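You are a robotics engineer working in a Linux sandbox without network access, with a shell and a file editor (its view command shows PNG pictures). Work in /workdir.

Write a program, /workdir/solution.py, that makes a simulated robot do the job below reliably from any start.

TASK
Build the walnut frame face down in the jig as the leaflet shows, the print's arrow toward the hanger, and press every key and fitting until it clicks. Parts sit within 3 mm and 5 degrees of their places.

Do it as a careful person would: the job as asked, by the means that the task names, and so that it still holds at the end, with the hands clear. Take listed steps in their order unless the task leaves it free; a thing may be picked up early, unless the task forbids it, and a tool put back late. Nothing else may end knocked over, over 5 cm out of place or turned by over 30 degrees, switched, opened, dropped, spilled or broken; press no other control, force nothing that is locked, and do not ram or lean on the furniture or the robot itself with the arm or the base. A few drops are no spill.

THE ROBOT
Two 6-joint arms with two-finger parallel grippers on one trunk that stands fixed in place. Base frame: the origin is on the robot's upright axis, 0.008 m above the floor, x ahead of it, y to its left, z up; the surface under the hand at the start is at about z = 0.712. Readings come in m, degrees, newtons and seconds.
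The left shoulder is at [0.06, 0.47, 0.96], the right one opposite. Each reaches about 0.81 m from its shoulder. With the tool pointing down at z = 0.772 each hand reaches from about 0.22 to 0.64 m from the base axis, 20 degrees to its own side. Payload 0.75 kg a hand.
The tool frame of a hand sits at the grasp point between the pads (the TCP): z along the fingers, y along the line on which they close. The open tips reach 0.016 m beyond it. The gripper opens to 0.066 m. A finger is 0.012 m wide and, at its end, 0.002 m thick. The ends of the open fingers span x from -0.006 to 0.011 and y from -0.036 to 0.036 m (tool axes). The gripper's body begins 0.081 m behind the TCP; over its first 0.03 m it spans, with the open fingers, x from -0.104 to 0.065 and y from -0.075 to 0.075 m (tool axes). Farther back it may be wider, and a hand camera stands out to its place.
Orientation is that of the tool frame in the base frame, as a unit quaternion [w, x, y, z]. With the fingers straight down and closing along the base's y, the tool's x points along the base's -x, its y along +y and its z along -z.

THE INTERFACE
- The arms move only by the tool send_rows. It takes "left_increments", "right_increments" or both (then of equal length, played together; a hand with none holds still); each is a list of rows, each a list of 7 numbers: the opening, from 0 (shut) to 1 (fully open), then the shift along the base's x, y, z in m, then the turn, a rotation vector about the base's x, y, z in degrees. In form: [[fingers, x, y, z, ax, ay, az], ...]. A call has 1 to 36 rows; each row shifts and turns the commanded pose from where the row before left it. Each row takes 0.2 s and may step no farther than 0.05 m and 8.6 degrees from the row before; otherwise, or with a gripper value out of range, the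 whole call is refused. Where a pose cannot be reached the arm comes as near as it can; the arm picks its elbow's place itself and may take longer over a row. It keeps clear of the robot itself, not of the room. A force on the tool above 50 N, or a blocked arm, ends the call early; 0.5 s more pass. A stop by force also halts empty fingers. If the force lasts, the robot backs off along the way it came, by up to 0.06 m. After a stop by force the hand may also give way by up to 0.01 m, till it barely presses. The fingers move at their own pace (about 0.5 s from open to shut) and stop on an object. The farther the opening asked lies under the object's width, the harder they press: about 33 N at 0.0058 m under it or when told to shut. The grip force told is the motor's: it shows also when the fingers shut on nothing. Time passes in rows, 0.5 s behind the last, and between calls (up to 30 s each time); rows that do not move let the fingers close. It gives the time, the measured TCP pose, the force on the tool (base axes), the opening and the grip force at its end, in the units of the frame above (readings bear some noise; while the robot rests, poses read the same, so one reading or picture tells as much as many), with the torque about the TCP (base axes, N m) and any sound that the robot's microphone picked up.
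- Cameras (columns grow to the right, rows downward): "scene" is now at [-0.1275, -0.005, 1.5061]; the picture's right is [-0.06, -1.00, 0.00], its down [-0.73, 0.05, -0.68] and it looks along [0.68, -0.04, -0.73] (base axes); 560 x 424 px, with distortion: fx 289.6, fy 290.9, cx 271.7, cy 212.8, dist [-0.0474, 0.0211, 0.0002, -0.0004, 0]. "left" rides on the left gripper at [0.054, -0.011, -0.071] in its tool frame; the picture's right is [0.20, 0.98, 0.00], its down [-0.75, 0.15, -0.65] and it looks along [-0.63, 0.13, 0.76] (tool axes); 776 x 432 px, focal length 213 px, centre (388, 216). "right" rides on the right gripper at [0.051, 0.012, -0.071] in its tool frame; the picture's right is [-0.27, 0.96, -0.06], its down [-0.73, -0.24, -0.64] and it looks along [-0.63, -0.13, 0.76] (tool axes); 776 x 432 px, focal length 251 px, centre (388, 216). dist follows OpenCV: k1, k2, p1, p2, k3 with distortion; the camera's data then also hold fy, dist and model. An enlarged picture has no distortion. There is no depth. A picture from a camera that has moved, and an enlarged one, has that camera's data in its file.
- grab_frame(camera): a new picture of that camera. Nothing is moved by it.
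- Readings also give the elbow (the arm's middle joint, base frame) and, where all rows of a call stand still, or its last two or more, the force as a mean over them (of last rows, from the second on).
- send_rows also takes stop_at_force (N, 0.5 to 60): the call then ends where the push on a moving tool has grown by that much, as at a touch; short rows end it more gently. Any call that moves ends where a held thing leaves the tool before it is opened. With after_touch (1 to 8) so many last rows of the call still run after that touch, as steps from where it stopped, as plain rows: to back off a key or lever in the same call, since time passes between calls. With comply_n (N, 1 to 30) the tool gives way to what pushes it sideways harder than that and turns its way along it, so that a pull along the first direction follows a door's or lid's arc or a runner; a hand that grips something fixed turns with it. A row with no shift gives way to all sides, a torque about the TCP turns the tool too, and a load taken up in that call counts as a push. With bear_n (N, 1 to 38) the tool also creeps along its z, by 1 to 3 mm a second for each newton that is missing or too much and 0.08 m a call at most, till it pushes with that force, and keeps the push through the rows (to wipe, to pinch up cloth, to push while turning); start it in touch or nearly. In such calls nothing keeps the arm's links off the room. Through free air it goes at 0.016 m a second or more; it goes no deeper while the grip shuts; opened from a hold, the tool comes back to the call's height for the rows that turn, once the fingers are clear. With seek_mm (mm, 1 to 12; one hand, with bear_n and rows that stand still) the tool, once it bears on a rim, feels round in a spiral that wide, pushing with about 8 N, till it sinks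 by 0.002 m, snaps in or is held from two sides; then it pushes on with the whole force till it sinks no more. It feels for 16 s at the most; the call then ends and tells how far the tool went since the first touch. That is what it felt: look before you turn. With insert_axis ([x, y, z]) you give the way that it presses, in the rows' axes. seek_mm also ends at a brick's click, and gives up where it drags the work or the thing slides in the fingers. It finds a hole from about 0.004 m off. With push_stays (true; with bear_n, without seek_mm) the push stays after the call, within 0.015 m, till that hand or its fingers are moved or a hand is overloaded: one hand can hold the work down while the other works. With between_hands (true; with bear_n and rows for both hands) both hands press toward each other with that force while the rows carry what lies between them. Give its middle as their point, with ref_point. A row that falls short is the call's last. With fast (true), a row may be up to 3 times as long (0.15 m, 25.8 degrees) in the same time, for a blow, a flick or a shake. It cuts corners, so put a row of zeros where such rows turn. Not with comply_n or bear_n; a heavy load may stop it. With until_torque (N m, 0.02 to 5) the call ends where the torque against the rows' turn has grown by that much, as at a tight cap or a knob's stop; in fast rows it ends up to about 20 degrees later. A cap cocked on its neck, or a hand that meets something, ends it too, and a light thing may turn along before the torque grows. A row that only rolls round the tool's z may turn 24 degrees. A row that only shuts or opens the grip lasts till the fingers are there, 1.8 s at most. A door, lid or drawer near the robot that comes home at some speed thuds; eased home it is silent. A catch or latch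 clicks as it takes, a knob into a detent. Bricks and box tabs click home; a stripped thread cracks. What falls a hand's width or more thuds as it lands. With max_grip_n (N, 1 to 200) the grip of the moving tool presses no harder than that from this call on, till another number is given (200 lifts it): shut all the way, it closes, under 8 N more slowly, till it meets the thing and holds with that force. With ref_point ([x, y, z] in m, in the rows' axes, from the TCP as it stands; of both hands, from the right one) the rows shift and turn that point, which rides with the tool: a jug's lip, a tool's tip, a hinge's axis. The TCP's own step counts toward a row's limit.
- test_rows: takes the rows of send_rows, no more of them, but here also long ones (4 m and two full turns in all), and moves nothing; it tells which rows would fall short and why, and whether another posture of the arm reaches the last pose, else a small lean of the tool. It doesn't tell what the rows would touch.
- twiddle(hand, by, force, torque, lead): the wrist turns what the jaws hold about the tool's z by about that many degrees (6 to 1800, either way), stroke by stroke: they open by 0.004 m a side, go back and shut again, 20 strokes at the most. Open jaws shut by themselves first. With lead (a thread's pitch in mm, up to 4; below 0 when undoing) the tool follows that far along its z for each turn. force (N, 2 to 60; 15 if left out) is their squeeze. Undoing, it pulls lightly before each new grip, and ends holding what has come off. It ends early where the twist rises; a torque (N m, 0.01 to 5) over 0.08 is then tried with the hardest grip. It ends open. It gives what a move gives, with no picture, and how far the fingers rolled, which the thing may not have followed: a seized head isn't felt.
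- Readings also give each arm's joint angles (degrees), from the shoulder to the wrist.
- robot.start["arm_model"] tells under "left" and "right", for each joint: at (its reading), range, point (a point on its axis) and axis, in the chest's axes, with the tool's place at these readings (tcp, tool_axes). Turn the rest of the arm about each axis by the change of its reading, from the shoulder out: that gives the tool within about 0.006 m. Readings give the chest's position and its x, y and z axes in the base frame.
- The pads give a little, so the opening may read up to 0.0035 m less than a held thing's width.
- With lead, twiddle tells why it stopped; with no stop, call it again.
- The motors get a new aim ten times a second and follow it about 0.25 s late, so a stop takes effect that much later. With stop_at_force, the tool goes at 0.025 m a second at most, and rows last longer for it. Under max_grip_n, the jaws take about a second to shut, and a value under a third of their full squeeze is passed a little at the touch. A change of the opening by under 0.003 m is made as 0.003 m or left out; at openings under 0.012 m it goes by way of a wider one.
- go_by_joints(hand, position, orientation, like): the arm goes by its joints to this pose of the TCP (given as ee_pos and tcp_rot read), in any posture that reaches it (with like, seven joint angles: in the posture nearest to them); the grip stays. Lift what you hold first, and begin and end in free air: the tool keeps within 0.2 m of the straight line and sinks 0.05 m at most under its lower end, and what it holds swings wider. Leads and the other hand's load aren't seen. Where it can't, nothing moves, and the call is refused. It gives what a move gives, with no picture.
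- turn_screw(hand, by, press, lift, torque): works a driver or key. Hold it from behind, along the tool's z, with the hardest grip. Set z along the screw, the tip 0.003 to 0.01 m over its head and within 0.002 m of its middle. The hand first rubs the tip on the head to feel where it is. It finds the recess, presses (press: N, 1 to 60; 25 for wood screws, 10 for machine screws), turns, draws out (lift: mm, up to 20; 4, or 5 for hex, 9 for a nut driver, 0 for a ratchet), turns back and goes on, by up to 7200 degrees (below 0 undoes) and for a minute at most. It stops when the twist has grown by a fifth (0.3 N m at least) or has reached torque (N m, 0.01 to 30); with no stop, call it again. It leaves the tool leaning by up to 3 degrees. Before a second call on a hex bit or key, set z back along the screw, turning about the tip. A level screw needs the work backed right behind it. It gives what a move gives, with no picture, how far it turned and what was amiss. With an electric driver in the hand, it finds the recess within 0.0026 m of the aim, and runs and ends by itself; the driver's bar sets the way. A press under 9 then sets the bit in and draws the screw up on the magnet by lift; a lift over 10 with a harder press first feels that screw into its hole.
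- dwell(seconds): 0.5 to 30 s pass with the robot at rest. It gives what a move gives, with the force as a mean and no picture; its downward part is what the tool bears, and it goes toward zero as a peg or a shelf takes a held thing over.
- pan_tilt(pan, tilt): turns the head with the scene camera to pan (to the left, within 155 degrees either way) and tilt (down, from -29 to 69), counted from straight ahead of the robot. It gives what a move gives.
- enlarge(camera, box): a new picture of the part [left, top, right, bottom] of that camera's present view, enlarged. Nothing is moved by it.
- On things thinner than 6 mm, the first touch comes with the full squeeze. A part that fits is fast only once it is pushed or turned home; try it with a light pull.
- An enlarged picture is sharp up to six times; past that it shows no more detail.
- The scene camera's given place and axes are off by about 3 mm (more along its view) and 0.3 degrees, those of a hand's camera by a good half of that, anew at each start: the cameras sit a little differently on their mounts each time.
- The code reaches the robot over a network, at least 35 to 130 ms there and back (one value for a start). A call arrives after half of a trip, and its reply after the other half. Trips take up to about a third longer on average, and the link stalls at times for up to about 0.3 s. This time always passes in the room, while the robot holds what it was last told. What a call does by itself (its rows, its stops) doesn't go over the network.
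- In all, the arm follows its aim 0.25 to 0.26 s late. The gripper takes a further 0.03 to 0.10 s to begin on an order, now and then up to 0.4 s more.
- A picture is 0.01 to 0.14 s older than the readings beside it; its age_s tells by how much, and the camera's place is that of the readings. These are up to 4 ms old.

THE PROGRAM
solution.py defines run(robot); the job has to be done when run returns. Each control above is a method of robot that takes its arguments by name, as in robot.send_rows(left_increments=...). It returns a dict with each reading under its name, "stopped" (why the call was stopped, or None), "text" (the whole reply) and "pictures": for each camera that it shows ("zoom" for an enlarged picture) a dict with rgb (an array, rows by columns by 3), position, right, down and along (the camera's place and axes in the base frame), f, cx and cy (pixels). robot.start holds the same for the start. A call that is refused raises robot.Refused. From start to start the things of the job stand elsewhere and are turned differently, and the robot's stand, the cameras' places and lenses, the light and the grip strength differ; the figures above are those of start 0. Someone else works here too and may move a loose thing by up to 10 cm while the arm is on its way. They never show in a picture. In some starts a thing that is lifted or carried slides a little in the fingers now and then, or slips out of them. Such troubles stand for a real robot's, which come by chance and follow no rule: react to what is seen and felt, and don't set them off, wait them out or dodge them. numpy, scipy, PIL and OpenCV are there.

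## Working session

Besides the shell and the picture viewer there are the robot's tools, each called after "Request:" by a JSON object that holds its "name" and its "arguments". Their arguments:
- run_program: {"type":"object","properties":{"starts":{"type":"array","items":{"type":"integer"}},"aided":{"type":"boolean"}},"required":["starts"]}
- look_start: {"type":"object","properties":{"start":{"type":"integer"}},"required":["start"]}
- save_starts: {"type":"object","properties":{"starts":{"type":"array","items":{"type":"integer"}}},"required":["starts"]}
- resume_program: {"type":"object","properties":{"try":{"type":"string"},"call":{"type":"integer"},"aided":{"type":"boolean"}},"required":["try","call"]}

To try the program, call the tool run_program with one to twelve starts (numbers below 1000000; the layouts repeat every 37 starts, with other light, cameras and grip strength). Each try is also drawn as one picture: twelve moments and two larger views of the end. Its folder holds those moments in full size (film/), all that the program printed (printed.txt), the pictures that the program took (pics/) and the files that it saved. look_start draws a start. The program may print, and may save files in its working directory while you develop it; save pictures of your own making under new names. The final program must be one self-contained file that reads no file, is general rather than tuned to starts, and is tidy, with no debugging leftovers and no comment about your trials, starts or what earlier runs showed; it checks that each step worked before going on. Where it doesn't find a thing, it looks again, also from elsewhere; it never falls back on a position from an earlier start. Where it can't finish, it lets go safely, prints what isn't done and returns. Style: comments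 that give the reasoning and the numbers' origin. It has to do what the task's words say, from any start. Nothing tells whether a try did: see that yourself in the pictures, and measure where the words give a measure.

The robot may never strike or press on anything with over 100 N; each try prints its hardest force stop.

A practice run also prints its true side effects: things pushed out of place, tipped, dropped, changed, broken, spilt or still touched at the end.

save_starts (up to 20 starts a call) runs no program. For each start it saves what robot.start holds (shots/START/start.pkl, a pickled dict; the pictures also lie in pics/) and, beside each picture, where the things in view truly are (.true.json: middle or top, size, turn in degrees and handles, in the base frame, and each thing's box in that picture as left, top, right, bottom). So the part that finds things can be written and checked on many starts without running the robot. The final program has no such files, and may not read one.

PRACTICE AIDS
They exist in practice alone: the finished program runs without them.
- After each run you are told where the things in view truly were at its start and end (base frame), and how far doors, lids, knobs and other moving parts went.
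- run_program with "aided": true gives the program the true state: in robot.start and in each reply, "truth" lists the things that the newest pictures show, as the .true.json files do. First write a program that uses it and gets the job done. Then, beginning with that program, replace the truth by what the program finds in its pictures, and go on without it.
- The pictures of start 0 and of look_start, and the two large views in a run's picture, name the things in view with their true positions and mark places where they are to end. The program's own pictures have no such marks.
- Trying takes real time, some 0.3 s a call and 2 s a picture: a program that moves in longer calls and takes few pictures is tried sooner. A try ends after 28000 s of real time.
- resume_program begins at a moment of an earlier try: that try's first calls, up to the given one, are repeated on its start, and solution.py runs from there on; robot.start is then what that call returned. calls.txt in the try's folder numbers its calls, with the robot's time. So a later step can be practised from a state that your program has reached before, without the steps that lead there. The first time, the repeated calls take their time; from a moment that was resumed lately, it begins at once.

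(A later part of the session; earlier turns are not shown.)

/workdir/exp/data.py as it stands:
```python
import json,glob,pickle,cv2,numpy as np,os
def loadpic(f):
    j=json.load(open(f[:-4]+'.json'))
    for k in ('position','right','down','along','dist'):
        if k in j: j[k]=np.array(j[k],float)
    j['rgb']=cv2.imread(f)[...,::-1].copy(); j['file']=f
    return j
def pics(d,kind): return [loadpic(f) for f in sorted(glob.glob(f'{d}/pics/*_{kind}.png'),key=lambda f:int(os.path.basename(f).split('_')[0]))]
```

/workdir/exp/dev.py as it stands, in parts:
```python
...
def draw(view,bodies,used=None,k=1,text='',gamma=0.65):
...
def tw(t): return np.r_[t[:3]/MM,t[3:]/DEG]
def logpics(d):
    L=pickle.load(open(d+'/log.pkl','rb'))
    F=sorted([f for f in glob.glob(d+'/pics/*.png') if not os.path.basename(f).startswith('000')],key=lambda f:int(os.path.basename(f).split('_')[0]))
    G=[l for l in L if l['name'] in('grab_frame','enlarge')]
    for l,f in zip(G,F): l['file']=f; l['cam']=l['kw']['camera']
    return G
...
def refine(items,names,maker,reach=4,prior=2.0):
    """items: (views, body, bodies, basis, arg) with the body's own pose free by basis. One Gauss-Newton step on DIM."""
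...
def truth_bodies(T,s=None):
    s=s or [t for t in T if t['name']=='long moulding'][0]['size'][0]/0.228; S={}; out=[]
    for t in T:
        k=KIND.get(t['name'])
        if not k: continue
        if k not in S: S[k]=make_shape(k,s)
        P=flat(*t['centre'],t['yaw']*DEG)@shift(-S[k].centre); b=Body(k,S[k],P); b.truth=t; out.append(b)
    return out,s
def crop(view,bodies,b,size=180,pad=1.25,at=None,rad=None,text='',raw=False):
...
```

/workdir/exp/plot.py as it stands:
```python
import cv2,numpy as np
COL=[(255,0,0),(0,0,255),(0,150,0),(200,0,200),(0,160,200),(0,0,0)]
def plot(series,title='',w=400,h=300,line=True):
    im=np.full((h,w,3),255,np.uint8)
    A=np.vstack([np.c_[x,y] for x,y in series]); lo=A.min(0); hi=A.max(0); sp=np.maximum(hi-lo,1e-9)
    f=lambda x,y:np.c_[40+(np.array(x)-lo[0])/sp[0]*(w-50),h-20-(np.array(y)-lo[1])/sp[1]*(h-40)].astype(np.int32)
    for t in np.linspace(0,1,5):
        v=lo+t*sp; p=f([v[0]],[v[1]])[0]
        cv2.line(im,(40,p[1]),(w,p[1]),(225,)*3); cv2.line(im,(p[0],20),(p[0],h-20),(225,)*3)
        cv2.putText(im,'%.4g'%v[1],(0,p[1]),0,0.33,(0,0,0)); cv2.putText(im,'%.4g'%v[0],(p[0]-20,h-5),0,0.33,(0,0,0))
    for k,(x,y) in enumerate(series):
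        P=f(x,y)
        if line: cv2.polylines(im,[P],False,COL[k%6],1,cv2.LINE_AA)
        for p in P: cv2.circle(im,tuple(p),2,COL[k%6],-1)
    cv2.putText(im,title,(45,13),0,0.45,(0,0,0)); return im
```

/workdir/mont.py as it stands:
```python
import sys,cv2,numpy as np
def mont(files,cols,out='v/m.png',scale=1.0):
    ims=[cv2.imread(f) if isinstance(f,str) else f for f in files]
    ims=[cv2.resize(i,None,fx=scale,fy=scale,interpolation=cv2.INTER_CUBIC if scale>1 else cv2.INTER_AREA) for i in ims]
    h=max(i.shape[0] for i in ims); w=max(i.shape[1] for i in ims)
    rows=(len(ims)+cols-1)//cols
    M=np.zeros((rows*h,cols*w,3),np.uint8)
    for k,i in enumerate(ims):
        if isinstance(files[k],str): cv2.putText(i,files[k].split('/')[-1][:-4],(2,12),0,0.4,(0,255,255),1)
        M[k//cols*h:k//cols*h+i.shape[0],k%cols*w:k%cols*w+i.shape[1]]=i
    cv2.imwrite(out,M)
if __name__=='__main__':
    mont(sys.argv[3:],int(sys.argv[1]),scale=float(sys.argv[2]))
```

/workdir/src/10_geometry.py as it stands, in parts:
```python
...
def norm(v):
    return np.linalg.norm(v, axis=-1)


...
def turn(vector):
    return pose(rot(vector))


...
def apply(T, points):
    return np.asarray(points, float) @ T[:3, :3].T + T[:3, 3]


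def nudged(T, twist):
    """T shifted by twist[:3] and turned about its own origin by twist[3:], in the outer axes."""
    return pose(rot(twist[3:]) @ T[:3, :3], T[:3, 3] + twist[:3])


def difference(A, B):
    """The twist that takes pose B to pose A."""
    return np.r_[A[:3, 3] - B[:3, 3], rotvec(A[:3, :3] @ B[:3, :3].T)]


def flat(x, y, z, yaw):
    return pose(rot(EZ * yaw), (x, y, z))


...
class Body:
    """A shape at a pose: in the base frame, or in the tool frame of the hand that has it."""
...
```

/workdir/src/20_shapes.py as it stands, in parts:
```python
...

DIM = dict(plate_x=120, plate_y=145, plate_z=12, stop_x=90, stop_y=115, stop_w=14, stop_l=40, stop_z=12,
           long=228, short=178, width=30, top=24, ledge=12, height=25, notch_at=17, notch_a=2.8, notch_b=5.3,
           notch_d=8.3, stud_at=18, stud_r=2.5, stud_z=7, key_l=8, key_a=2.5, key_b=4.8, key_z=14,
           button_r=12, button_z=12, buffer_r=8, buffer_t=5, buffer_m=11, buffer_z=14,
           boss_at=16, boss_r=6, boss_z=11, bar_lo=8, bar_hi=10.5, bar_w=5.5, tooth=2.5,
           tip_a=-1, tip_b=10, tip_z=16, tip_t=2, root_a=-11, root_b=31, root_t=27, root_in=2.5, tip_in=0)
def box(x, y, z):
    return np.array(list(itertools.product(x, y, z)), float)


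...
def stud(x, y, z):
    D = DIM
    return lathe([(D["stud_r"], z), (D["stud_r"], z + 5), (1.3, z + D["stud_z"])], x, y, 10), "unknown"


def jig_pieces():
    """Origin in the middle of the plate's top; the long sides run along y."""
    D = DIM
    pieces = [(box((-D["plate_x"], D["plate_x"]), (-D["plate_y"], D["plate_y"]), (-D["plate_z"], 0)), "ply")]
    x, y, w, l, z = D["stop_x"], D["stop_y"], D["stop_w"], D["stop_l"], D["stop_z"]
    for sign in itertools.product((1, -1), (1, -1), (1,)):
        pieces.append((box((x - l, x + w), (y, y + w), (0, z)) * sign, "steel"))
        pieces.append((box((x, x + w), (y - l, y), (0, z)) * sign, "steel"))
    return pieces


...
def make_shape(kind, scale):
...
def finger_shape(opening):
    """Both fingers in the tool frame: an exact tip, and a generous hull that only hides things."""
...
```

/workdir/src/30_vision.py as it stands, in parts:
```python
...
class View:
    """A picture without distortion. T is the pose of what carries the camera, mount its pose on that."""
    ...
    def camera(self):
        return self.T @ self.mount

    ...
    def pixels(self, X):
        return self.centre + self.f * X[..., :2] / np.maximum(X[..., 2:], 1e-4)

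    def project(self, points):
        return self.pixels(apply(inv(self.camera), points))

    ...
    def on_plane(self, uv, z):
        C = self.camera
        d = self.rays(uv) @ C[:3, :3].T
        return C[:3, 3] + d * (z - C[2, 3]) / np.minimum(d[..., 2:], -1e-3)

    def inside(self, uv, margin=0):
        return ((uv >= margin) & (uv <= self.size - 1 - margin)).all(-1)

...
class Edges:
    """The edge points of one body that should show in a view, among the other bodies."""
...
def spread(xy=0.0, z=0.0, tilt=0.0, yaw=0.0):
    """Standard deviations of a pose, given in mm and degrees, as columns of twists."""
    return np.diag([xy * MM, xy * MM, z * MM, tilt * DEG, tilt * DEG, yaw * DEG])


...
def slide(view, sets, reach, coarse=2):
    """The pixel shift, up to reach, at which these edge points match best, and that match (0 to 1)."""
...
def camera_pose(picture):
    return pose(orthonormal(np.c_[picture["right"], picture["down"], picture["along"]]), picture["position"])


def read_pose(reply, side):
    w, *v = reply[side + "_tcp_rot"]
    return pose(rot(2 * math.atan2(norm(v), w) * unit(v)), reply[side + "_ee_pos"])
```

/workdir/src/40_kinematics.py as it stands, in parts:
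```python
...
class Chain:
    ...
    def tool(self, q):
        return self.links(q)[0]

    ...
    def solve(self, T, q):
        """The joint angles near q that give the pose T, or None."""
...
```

View /workdir/v/m.png

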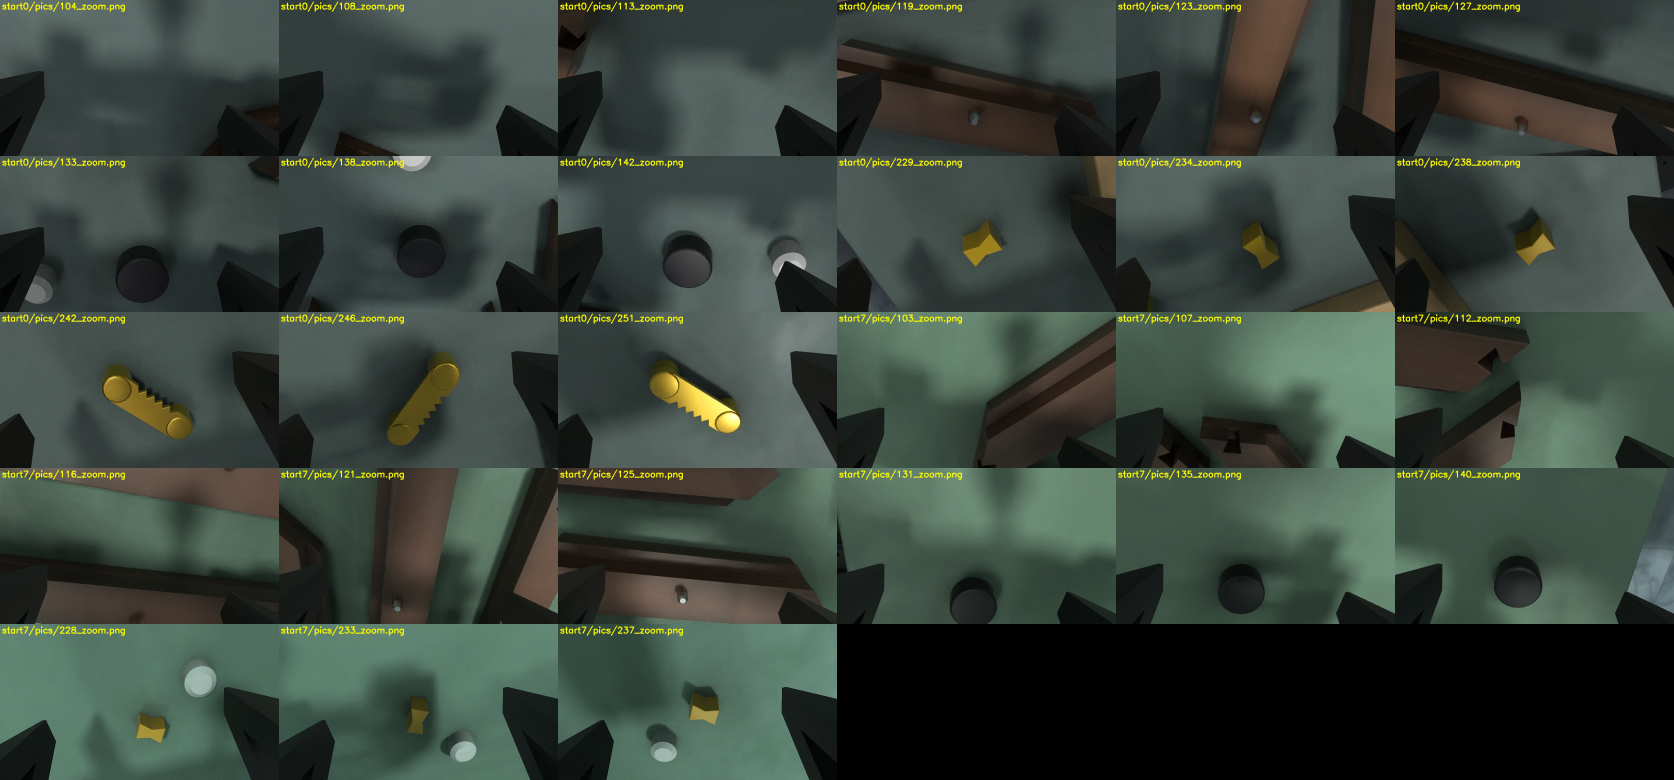

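```bash
cd /workdir; cat > exp/f5.py <<'E'
from dev import *
O=pickle.load(open('/tmp/f2.pkl','rb'))
items=[]
for k in range(12):
    d='runs/004_start%d'%k; st=pickle.load(open(d+'/start.pkl','rb')); B,s=truth_bodies(st['truth'])
    V=[View(p) for p in pics(d,'zoom')]
    fit(V,B,B,[(V,spread(4,4,.4,.4))],(20,10,4)); 
    for b in B:
        W=[v for v in V if len(Edges(v,b,B))]
        r=fit(W,B,[b],[([b],spread(2,.3,0,2))],(4,3))[b]
        if r[0]>0.5: items.append((W,b,B,spread(2,.3,0,2),(b.kind,s)))
near=[]
for k in (0,7):
    d='runs/006_start%d'%k; st=pickle.load(open(d+'/start.pkl','rb')); G=logpics(d); o=O[d]
    for h in ('left','right'):
        x=o[h]['x']; K=o[h]['K']
        for l in [l for l in G if l['cam']==h][30:]:
            p=loadpic(l['file']); T=read_pose(l['last'],h); q=K.solve(T,np.radians(l['last'][h+'_joint angles'])[JOINTS])
            v=View(p,K.tool(q+x[:6])@nudged(np.eye(4),x[6:12]),inv(T)@camera_pose(p),h); F=Body('fingers',finger_shape(l['last'][h+'_grip_width']),np.eye(4),h)
            B,s=truth_bodies(st['truth']); A=B+[F]
            for b in B:
                if norm(b.middle-v.camera[:3,3])>0.22 or len(Edges(v,b,A))<15: continue
                m,sc=slide(v,[Edges(v,b,A)],v.f*0.08); c=b.middle; b.T[:3,3]+=v.on_plane(v.project(c)+m,c[2])-c
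                r=fit([v],A,[b],[([b],spread(4,2,.5,3))],(10,5,3))[b]
                if r[0]>0.45: near.append(([v],b,A,spread(3,2,.5,2),(b.kind,s)))
print(len(items),len(near)); items+=near
groups={('long','short'):['short','width','top','ledge','height','notch_at','notch_a','notch_b','notch_d'],('key',):['key_l','key_a','key_b','key_z'],('button',):['button_r','button_z'],('buffer',):['buffer_r','buffer_t','buffer_m','buffer_z'],('hanger',):['boss_at','boss_r','boss_z','bar_lo','bar_hi','bar_w']}
for ks,names in groups.items():
    I=[i for i in items if i[1].kind in ks]
    for it in range(7):
        t=refine(I,names,lambda a:make_shape(*a),4 if it<4 else 2)
        sc=[fit(W,B,[b],[([b],S*[1,1,.3,.3,.3,1])],(3,))[b][0] for W,b,B,S,a in I]
    print(len(I),np.mean(sc).round(2),t)
pickle.dump(items,open('/tmp/f5.pkl','wb'))
mont([crop(W[0],B,b,260,text=b.kind) for W,b,B,S,a in near if W[0].f>400 and b.kind not in('long','short')][:28],7)
E
time python3 exp/f5.py; python3 - <<'E'
import pickle,glob
for k in range(12):
    T=pickle.load(open('/workdir/runs/004_start%d/start.pkl'%k,'rb'))['truth']; D={t['name'][-7:]:[round(x*1000) for x in t['size']] for t in T}; print(D)
E
```

```text
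99 74
95 0.94 short=177.65(0.11) width=29.99(0.02) top=23.94(0.03) ledge=11.45(0.05) height=23.64(0.05) notch_at=16.68(0.04) notch_a=2.91(0.04) notch_b=5.07(0.10) notch_d=7.87(0.07)
2 0.65 key_l=7.82(0.15) key_a=6.20(0.38) key_b=0.57(0.35) key_z=13.67(0.49)
63 0.97 button_r=11.72(0.02) button_z=11.77(0.06)
0 nan buffer_r=8.00(2.00) buffer_t=5.00(2.00) buffer_m=11.00(2.00) buffer_z=14.00(2.00)
13 0.95 boss_at=15.82(0.06) boss_r=5.71(0.03) boss_z=10.70(0.13) bar_lo=8.89(0.16) bar_hi=10.79(0.14) bar_w=5.84(0.04)
{'oulding': [188, 32, 34], 'ic pane': [188, 135, 3], 'w mount': [188, 135, 3], 'p print': [188, 135, 3], 'g board': [188, 135, 10], 'ail key': [17, 17, 15], ' button': [25, 25, 13], ' hanger': [46, 13, 12]}
{'oulding': [173, 29, 31], 'ic pane': [174, 125, 2], 'w mount': [174, 125, 3], 'p print': [174, 125, 3], 'g board': [174, 125, 9], 'ail key': [16, 16, 14], ' button': [23, 23, 12], ' hanger': [43, 12, 11]}
{'oulding': [169, 28, 30], 'ic pane': [169, 122, 2], 'w mount': [169, 122, 3], 'p print': [169, 122, 3], 'g board': [169, 122, 9], 'ail key': [15, 15, 13], ' button': [23, 23, 11]}
{'oulding': [178, 30, 32], 'ic pane': [178, 128, 3], 'w mount': [178, 128, 3], 'p print': [178, 128, 3], 'g board': [178, 128, 9], 'ail key': [16, 16, 14], ' button': [24, 24, 12], ' hanger': [44, 12, 11]}
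{'oulding': [175, 30, 32], 'ic pane': [176, 126, 2], 'w mount': [176, 126, 3], 'p print': [176, 126, 3], 'g board': [176, 126, 9], 'ail key': [16, 16, 14], ' button': [24, 24, 12]}
{'oulding': [167, 28, 30], 'ic pane': [167, 120, 2], 'w mount': [167, 120, 3], 'p print': [167, 120, 3], 'g board': [167, 120, 8], 'ail key': [15, 15, 13], ' button': [23, 23, 11], ' hanger': [41, 11, 10]}
{'oulding': [188, 32, 34], 'ic pane': [188, 135, 3], 'w mount': [188, 135, 3], 'p print': [188, 135, 3], 'g board': [188, 135, 10], 'ail key': [17, 17, 15], ' button': [25, 25, 13]}
{'oulding': [179, 30, 32], 'ic pane': [179, 129, 3], 'w mount': [179, 129, 3], 'p print': [179, 129, 3], 'g board': [179, 129, 9], 'ail key': [16, 16, 14], ' button': [24, 24, 12]}
{'oulding': [191, 32, 34], 'ic pane': [191, 138, 3], 'w mount': [191, 138, 3], 'p print': [191, 138, 3], 'g board': [191, 138, 10], 'ail key': [17, 17, 15], ' button': [26, 26, 13]}
{'oulding': [167, 28, 30], 'ic pane': [167, 120, 2], 'w mount': [167, 120, 3], 'p print': [167, 120, 3], 'g board': [167, 120, 8], 'ail key': [15, 15, 13], ' button': [23, 23, 11]}
{'oulding': [165, 28, 30], 'ic pane': [166, 119, 2], 'w mount': [166, 119, 3], 'p print': [166, 119, 3], 'g board': [166, 119, 8], ' button': [22, 22, 11], 'ail key': [15, 15, 13], ' hanger': [41, 11, 10]}
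{'oulding': [167, 28, 30], 'ic pane': [168, 121, 2], 'w mount': [168, 121, 3], 'p print': [168, 121, 3], 'g board': [168, 121, 8], 'ail key': [15, 15, 13], ' button': [23, 23, 11]}
numpy/_core/fromnumeric.py:3860: RuntimeWarning: Mean of empty slice.
  return _methods._mean(a, axis=axis, dtype=dtype,
numpy/_core/_methods.py:144: RuntimeWarning: invalid value encountered in scalar divide
  ret = ret.dtype.type(ret / rcount)

real	0m36.060s
user	0m33.973s
sys	0m1.871s
```

View /workdir/v/m.png

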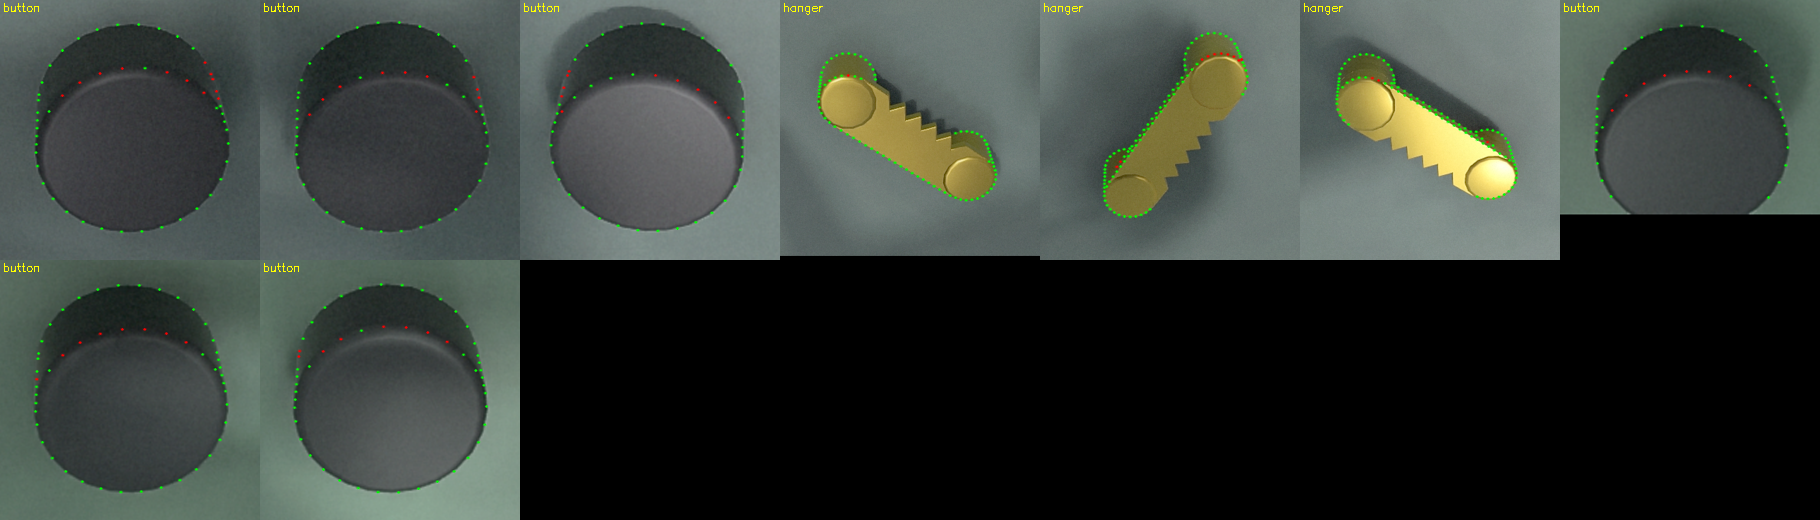

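```bash
cd /workdir; sed -i 's/ledge=12, height=25, notch_at=17, notch_a=2.8, notch_b=5.3/ledge=11.8, height=24, notch_at=16.8, notch_a=2.9, notch_b=5.1/; s/notch_d=8.3/notch_d=7.9/; s/stud_z=7,/stud_z=8,/; s/key_l=8, key_a=2.5, key_b=4.8/key_l=7, key_a=2.4, key_b=4.4/; s/bar_lo=8, bar_hi=10.5, bar_w=5.5/bar_lo=9, bar_hi=10.8, bar_w=5.9/' src/20_shapes.py
cat > exp/f5.py <<'E'
from dev import *
O=pickle.load(open('/tmp/f2.pkl','rb'))
items=[]
def best_of(b,f,yaws):
    T0=b.T.copy(); best=(-1,T0)
    for y in yaws:
        b.T=T0@turn(EZ*y*DEG); r=f()
        if r>best[0]: best=(r,b.T)
    b.T=best[1]; return best[0]
YW=lambda b:(45,-45) if b.kind=='key' else (0,)
for k in range(12):
    d='runs/004_start%d'%k; st=pickle.load(open(d+'/start.pkl','rb')); B,s=truth_bodies(st['truth'])
    V=[View(p) for p in pics(d,'zoom')]
    fit(V,B,[b for b in B if b.kind!='key'],[(V,spread(4,4,.4,.4))],(20,10,4)); 
    for b in B:
        W=[v for v in V if len(Edges(v,b,B))]
        r=best_of(b,lambda:fit(W,B,[b],[([b],spread(2,.3,0,2))],(4,3))[b][0],YW(b))
        if r>0.5: items.append((W,b,B,spread(2,.3,0,2),(b.kind,s)))
near=[]
for k in (0,7):
    d='runs/006_start%d'%k; st=pickle.load(open(d+'/start.pkl','rb')); G=logpics(d); o=O[d]
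    for h in ('left','right'):
        x=o[h]['x']; K=o[h]['K']
        for l in [l for l in G if l['cam']==h][30:]:
            p=loadpic(l['file']); T=read_pose(l['last'],h); q=K.solve(T,np.radians(l['last'][h+'_joint angles'])[JOINTS])
            v=View(p,K.tool(q+x[:6])@nudged(np.eye(4),x[6:12]),inv(T)@camera_pose(p),h); F=Body('fingers',finger_shape(l['last'][h+'_grip_width']),np.eye(4),h)
            B,s=truth_bodies(st['truth']); z0=B[0].T[2,3]
            for name,uv in (('228',(555,148)),('233',(510,345)),('237',(292,335)),('142',(640,285))):
                if name+'_zoom' in l['file']: c=v.on_plane(np.array(uv),z0+0.008); B.append(Body('buffer',make_shape('buffer',s),flat(c[0],c[1],z0,0)))
            A=B+[F]
            for b in B:
                if norm(b.middle-v.camera[:3,3])>0.22 or len(Edges(v,b,A))<15: continue
                def f():
                    m,sc=slide(v,[Edges(v,b,A)],v.f*0.08); c=b.middle; b.T[:3,3]+=v.on_plane(v.project(c)+m,c[2])-c
                    return fit([v],A,[b],[([b],spread(4,2,.5,3))],(10,5,3))[b][0]
                if best_of(b,f,YW(b))>0.3: near.append(([v],b,A,spread(3,2,.5,2),(b.kind,s)))
print(len(items),len(near)); items+=near
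groups={('long','short'):['stud_at','stud_r','stud_z','notch_at','notch_a','notch_b','notch_d'],('key',):['key_l','key_a','key_b','key_z'],('buffer',):['buffer_r','buffer_t','buffer_m','buffer_z']}
for ks,names in groups.items():
    I=[i for i in items if i[1].kind in ks]
    for it in range(10):
        t=refine(I,names,lambda a:make_shape(*a),10 if it<4 and ks==('buffer',) else 4 if it<6 else 2)
        sc=[fit(W,B,[b],[([b],S*[1,1,.1,.3,.3,1])],(6,3,))[b][0] for W,b,B,S,a in I]
    print(len(I),np.mean(sc).round(2),t)
pickle.dump(items,open('/tmp/f5.pkl','wb'))
ims=[crop(W[0],B,b,260,text=b.kind) for W,b,B,S,a in near if W[0].f>400 and b.kind in('key','buffer')]
for W,b,B,S,a in near:
    if W[0].f>400 and b.kind in('long','short'):
        for p in ([0,18,27],[b.shape.high[0]*1e3-14,12,22],[14-b.shape.high[0]*1e3,12,22]):
            X=apply(b.T,np.array(p)*MM)
            if W[0].inside(W[0].project(X),20): ims.append(crop(W[0],[b],b,260,at=X,rad=0.012))
mont(ims[:28],7)
E
sed -i 's/x, y, 10), "unknown"/x, y, 16), "steel"/' src/20_shapes.py
time python3 exp/f5.py; grep -h -A12 buffer shots/*/pics/*.true.json shots/*/*.true.json 2>/dev/null | tr -d ' \n' | cut -c1-600
```

```text
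144 92
95 0.92 stud_at=17.11(0.05) stud_r=2.10(0.04) stud_z=8.11(0.10) notch_at=16.74(0.04) notch_a=2.90(0.04) notch_b=5.14(0.10) notch_d=7.99(0.07)
62 0.98 key_l=6.66(0.02) key_a=2.50(0.03) key_b=4.32(0.02) key_z=13.65(0.06)
3 0.64 buffer_r=7.96(0.07) buffer_t=5.27(0.09) buffer_m=11.17(0.22) buffer_z=13.87(0.28)
real	0m52.272s
user	0m50.429s
sys	0m1.455s
```

View /workdir/v/m.png

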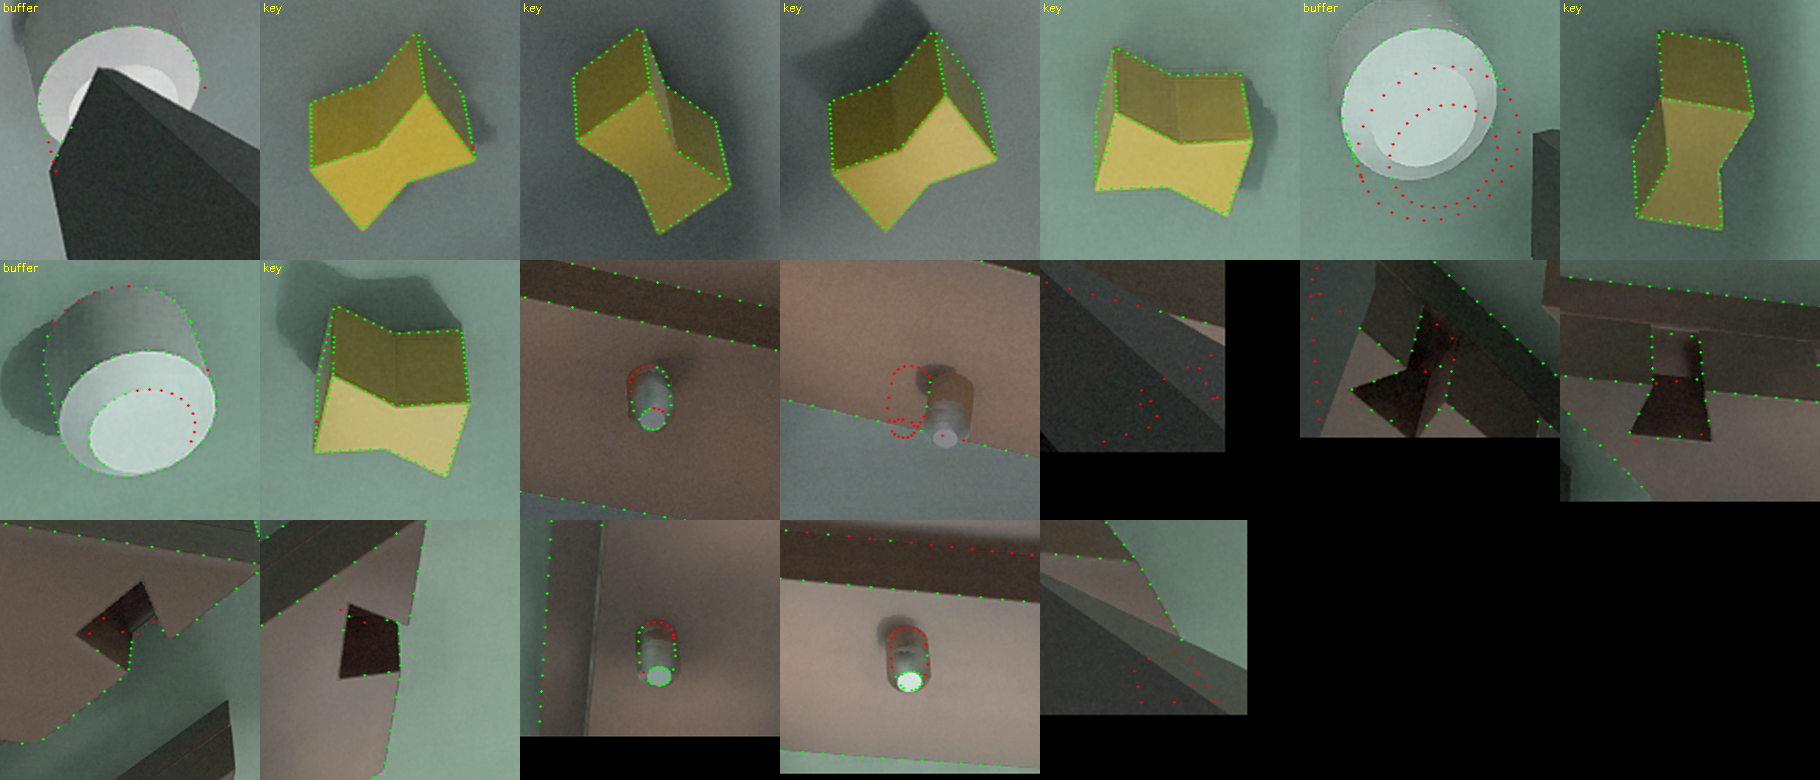

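```bash
cd /workdir; sed -i 's/stud_at=18, stud_r=2.5/stud_at=17, stud_r=2.2/; s/key_l=7, key_a=2.4, key_b=4.4/key_l=6.8, key_a=2.5, key_b=4.4/; s/buffer_t=5,/buffer_t=5.3,/; s/(D\["stud_r"\], z + 5), (1.3,/(D["stud_r"], z + 5.5), (1.2,/' src/20_shapes.py
cat > exp/f6.py <<'E'
from dev import *
O=pickle.load(open('/tmp/f2.pkl','rb'))
items=[]; fi=[]
for d,o in O.items():
    b=Body('jig',make_shape('jig',o['s']),o['jig'].copy()); items.append((o['scene'],b,[b],spread(5,5,.3,1),('jig',o['s'])))
    for h in('left','right'):
        for r in o[h]['R']:
            v=r['v']; F=Body('fingers',finger_shape(r['g']),np.eye(4),v.hand); b=Body('jig',make_shape('jig',o['s']),o['jig'].copy())
            if not (h=='right' and d[-1]=='0'): items.append(([v],b,[b,F],spread(5,5,2,2),('jig',o['s'])))
names=['plate_x','plate_z','stop_x','stop_y','stop_w','stop_l','stop_z']
for it in range(6):
    t=refine(items,names,lambda a:make_shape(*a),5 if it<3 else 2)
    sc=[fit(W,B,[b],[([b],S)],(3,))[b][0] for W,b,B,S,a in items]; print(np.mean(sc).round(2),t)
W,b,B,S,a=items[0]
ims=[crop(v,B,b,450,at=apply(b.T,np.array([sx*.1,sy*.12,0.005])),rad=0.035) for v,(sx,sy) in zip(W[1:],((-1,-1),(-1,1),(1,-1),(1,1)))]
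mont(ims,4)
E
time python3 exp/f6.py; python3 mont.py 2 1 $(ls runs/003_start0/pics/*zoom.png | head -0) 2>/dev/null; ls runs/003_start0/pics/*.png | xargs -n1 basename | tr '\n' ' '; cat exp/e1.py
```

```text
0.85 plate_x=119.95(0.05) plate_z=15.42(0.16) stop_x=90.47(0.05) stop_y=115.50(0.03) stop_w=12.66(0.03) stop_l=39.97(0.05) stop_z=11.60(0.05)
0.85 plate_x=119.93(0.05) plate_z=16.62(0.15) stop_x=90.61(0.05) stop_y=115.71(0.03) stop_w=12.29(0.03) stop_l=39.97(0.04) stop_z=11.46(0.05)
0.85 plate_x=119.93(0.05) plate_z=16.86(0.15) stop_x=90.66(0.05) stop_y=115.81(0.03) stop_w=12.18(0.03) stop_l=39.98(0.05) stop_z=11.39(0.05)
0.85 plate_x=119.89(0.05) plate_z=16.87(0.15) stop_x=90.45(0.05) stop_y=115.58(0.04) stop_w=12.38(0.03) stop_l=40.03(0.05) stop_z=11.69(0.05)
0.85 plate_x=119.89(0.05) plate_z=16.87(0.15) stop_x=90.35(0.05) stop_y=115.47(0.04) stop_w=12.49(0.03) stop_l=40.00(0.05) stop_z=11.79(0.05)
0.85 plate_x=119.89(0.05) plate_z=16.86(0.15) stop_x=90.31(0.05) stop_y=115.43(0.04) stop_w=12.53(0.03) stop_l=39.98(0.05) stop_z=11.82(0.05)
000_left.png 000_right.png 000_scene.png 064_left.png 067_left.png 069_left.png 071_left.png 072_zoom.png 073_zoom.png 076_left.png 077_zoom.png 081_right.png 083_right.png 086_right.png def run(robot):
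    b=Bot(robot); t0=time.time()
    b.go('right',[0.3,-0.5,1.0],DOWN)
    h='left'
    b.go(h,[0.42,0.0,0.82],DOWN); b.show(h)
    for i in range(3): b.go(h); b.show(h,'still')
    b.call('dwell',seconds=3); b.show(h,'dwell')
    for ax in range(3):
        for sg in (1,-1):
            for i in range(8):
                b.go(h,b.p[h]+np.eye(3)[ax]*0.001*sg); b.show(h,f'{ax}{sg:+d}')
    print('real',time.time()-t0)
    b.pic(h)
    for g in (0.5,0.2,0):
        b.go(h,g=g,hold=2); b.show(h); b.pic(h)
    r=b.call('enlarge',camera=h,box=[258,144,518,288]); print(r['text'],{a:(x if a!='rgb' else x.shape) for a,x in r['pictures']['zoom'].items()})
    b.zoom(b.pos(h)+[0,0,0.04],93)
    b.go(h,R=rz(-90)@DOWN,g=1); b.show(h); b.pic(h)
    b.zoom(b.pos(h)+[0,0,0.04],93)
    b.go(h,[0.3,0.45,0.95],DOWN)
    h='right'
    b.go(h,[0.5,-0.5,0.95],rz(70)@DOWN); b.show(h); b.pic(h)
    b.go(h,[0.6,-0.35,0.98],rz(40)@DOWN); b.show(h); b.pic(h)
    b.go(h,[0.55,-0.15,0.95],rz(-70)@DOWN); b.show(h); b.pic(h)
    print('real',time.time()-t0)
    b.save()
real	0m8.784s
user	0m7.881s
sys	0m0.743s
```

View /workdir/v/m.png

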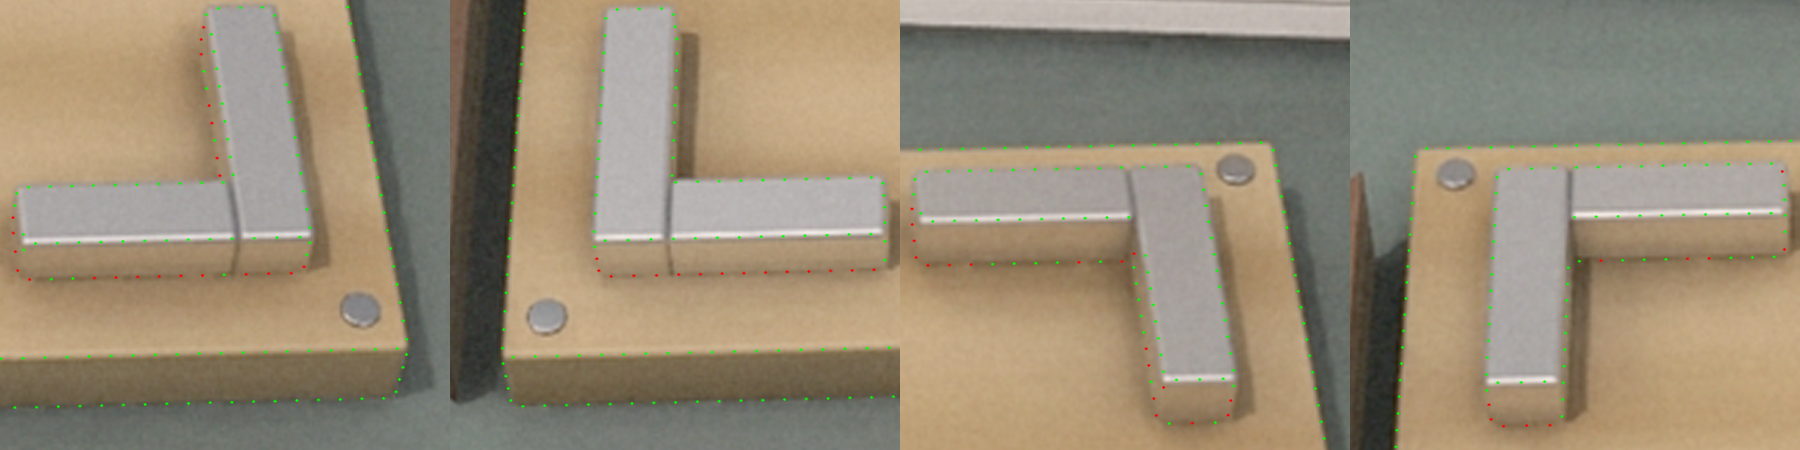

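```bash
cd /workdir; python3 - <<'E'
s=open('src/20_shapes.py').read()
s=s.replace('plate_z=12, stop_x=90, stop_y=115, stop_w=14','plate_z=17, stop_x=90.2, stop_y=115.2, stop_w=12.7')
s=s.replace('''        pieces.append((box((x - l, x + w), (y, y + w), (0, z)) * sign, "steel"))
        pieces.append((box((x, x + w), (y - l, y), (0, z)) * sign, "steel"))
''','''        for heights, material in (((0, z - 0.1), "ply"), ((z - 0.1, z), "steel")):    # their sides mirror the plate
            pieces.append((box((x - l, x + w), (y, y + w), heights) * sign, material))
            pieces.append((box((x, x + w), (y - l, y), heights) * sign, material))
''')
open('src/20_shapes.py','w').write(s)
E
cat > exp/f7.py <<'E'
from dev import *
O=pickle.load(open('/tmp/f2.pkl','rb'))
cams=[]
for d,o in O.items():
    for h in('left','right'): cams.append([(r['v'],round(r['g'],4)) for r in o[h]['R']])
for k in range(12):
    st=pickle.load(open('shots/%d/start.pkl'%k,'rb'))
    for h in('left','right'):
        p=st['pictures'][h]; T=read_pose(st,h); cams.append([(View(p,T,inv(T)@camera_pose(p),h),round(st[h+'_grip_width'],4))])
print(sorted({g for c in cams for v,g in c}))
items=[]
for c in cams:
    for v,g in c:
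        if g>0.02: F=Body('fingers',finger_shape(g),np.eye(4),v.hand); items.append(([v],F,[F],spread(2,2,.2,.2),g))
names=['tip_a','tip_b','tip_z','tip_t','root_a','root_b','root_t','root_in']
for it in range(10):
    sc=[]
    for W,b,B,S,a in items: b.T=np.eye(4); sc.append(fit(W,B,[b],[([b],S)],(12,6,3))[b][0])
    t=refine(items,names,finger_shape,5 if it<5 else 2,prior=5); print(np.mean(sc).round(2),t)
for W,b,B,S,a in items[:6]+items[20:26]+items[80:]: print(a,tw(difference(b.T,np.eye(4))))
print(np.mean([tw(difference(b.T,np.eye(4))) for W,b,B,S,a in items[80:]],0))
ims=[]
for W,b,B,S,a in items[0:2]+items[20:22]+items[40:42]+items[60:62]:
    v=W[0]; im=draw(v,B,k=3); c=(v.pixels(apply(inv(v.mount),[0.005,0,0.005]))*3).astype(int); ims.append(im[c[1]-110:c[1]+170,c[0]-440:c[0]+440])
mont(ims,2)
E
time python3 exp/f7.py
```

```text
[0.0, 0.0324, 0.0326, 0.0329, 0.0331, 0.0655, 0.0658, 0.0659, 0.066, 0.0661]
0.74 tip_a=0.33(0.20) tip_b=10.49(0.20) tip_z=16.67(0.20) tip_t=1.33(0.12) root_a=-19.86(0.34) root_b=26.04(0.27) root_t=29.02(0.60) root_in=5.43(0.13)
0.96 tip_a=0.57(0.20) tip_b=10.52(0.20) tip_z=16.98(0.20) tip_t=1.72(0.12) root_a=-22.52(0.34) root_b=24.54(0.26) root_t=29.98(0.45) root_in=6.43(0.12)
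0.96 tip_a=0.63(0.20) tip_b=10.56(0.20) tip_z=17.05(0.20) tip_t=1.67(0.10) root_a=-23.50(0.35) root_b=24.12(0.26) root_t=30.56(0.43) root_in=6.84(0.12)
0.96 tip_a=0.64(0.20) tip_b=10.58(0.20) tip_z=17.05(0.20) tip_t=1.66(0.10) root_a=-23.88(0.35) root_b=24.00(0.26) root_t=30.77(0.42) root_in=7.00(0.12)
0.96 tip_a=0.66(0.20) tip_b=10.60(0.20) tip_z=17.03(0.20) tip_t=1.66(0.10) root_a=-24.03(0.35) root_b=23.96(0.26) root_t=30.86(0.42) root_in=7.06(0.12)
0.96 tip_a=0.70(0.20) tip_b=10.63(0.20) tip_z=17.01(0.20) tip_t=1.68(0.10) root_a=-22.97(0.35) root_b=23.62(0.26) root_t=31.44(0.43) root_in=6.53(0.12)
0.96 tip_a=0.69(0.20) tip_b=10.62(0.20) tip_z=17.03(0.20) tip_t=1.70(0.10) root_a=-22.81(0.35) root_b=23.52(0.26) root_t=31.59(0.43) root_in=6.44(0.12)
0.96 tip_a=0.68(0.20) tip_b=10.60(0.20) tip_z=17.06(0.20) tip_t=1.71(0.10) root_a=-22.81(0.35) root_b=23.48(0.26) root_t=31.62(0.43) root_in=6.43(0.12)
0.96 tip_a=0.66(0.20) tip_b=10.58(0.20) tip_z=17.09(0.20) tip_t=1.72(0.10) root_a=-22.82(0.35) root_b=23.46(0.27) root_t=31.63(0.44) root_in=6.42(0.12)
0.96 tip_a=0.65(0.20) tip_b=10.57(0.20) tip_z=17.12(0.20) tip_t=1.72(0.10) root_a=-22.84(0.35) root_b=23.45(0.27) root_t=31.64(0.44) root_in=6.43(0.12)
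0.0658 [-0.89 -1.43 -1.99 -0.   -0.02  0.02]
0.0329 [-1.05 -1.57 -1.3   0.01 -0.01  0.  ]
0.0658 [-1.22 -1.49 -1.73 -0.02 -0.02  0.06]
0.0329 [-1.22 -1.41 -1.59 -0.01 -0.    0.02]
0.066 [-1.49 -1.3  -1.85 -0.03 -0.02  0.07]
0.0329 [-1.36 -1.61 -1.59  0.03 -0.01 -0.01]
0.0658 [-1.74 -0.5  -0.35  0.09  0.02 -0.16]
0.0329 [-1.52 -0.72 -0.4   0.04  0.   -0.05]
0.066 [-1.84 -0.68 -0.65  0.08  0.02 -0.15]
0.0329 [-1.43 -0.5  -1.11  0.02  0.01 -0.03]
0.066 [-1.89 -0.33 -0.87  0.02  0.   -0.06]
0.0329 [-1.39 -0.31 -1.4   0.02  0.02 -0.03]
0.066 [-0.95 -1.55 -1.81  0.06 -0.02 -0.04]
0.066 [-1.89 -0.36 -0.87  0.02  0.   -0.06]
0.066 [-0.38 -1.34 -2.11 -0.01  0.01  0.03]
0.066 [-1.96 -1.98 -1.15  0.01  0.04 -0.01]
0.0661 [-1.23  0.78  1.05 -0.07  0.04  0.13]
0.0661 [-0.82 -0.95 -2.3  -0.01 -0.02  0.03]
0.0659 [-1.76 -1.25 -0.55  0.05  0.02 -0.03]
0.0659 [-2.74 -0.81  0.32  0.04  0.01 -0.07]
0.0659 [-2.48  0.89  0.49  0.02 -0.   -0.03]
0.0659 [-2.82 -0.58 -0.21  0.   -0.   -0.02]
0.066 [-1.84  0.01 -1.09 -0.01  0.    0.04]
0.066 [-1.39  2.88 -2.69  0.06 -0.02 -0.09]
0.0659 [-2.31  0.79 -0.84  0.04  0.   -0.04]
0.0659 [-1.14 -1.29 -2.66 -0.06  0.01  0.16]
0.066 [-3.07  0.68 -1.53  0.   -0.01 -0.01]
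0.066 [-2.55 -1.56  2.04  0.02 -0.01 -0.05]
0.0659 [-1.51 -0.41 -0.5  -0.    0.    0.03]
0.0659 [-0.35  0.54 -0.26 -0.06  0.01  0.09]
0.0659 [-1.3  -1.41 -2.03 -0.06 -0.    0.13]
0.0659 [-2.22 -1.67 -2.15 -0.02  0.02  0.05]
0.0659 [-2.03 -1.81  0.22  0.    0.01  0.01]
0.0659 [-1.49 -0.83 -1.72  0.    0.02  0.03]
0.0661 [-2.08 -0.43 -2.03  0.01  0.    0.  ]
0.0661 [-3.   -0.24 -2.37  0.03 -0.01 -0.03]
[-1.8  -0.5  -1.03  0.    0.    0.01]
real	0m17.816s
user	0m16.961s
sys	0m0.790s
```

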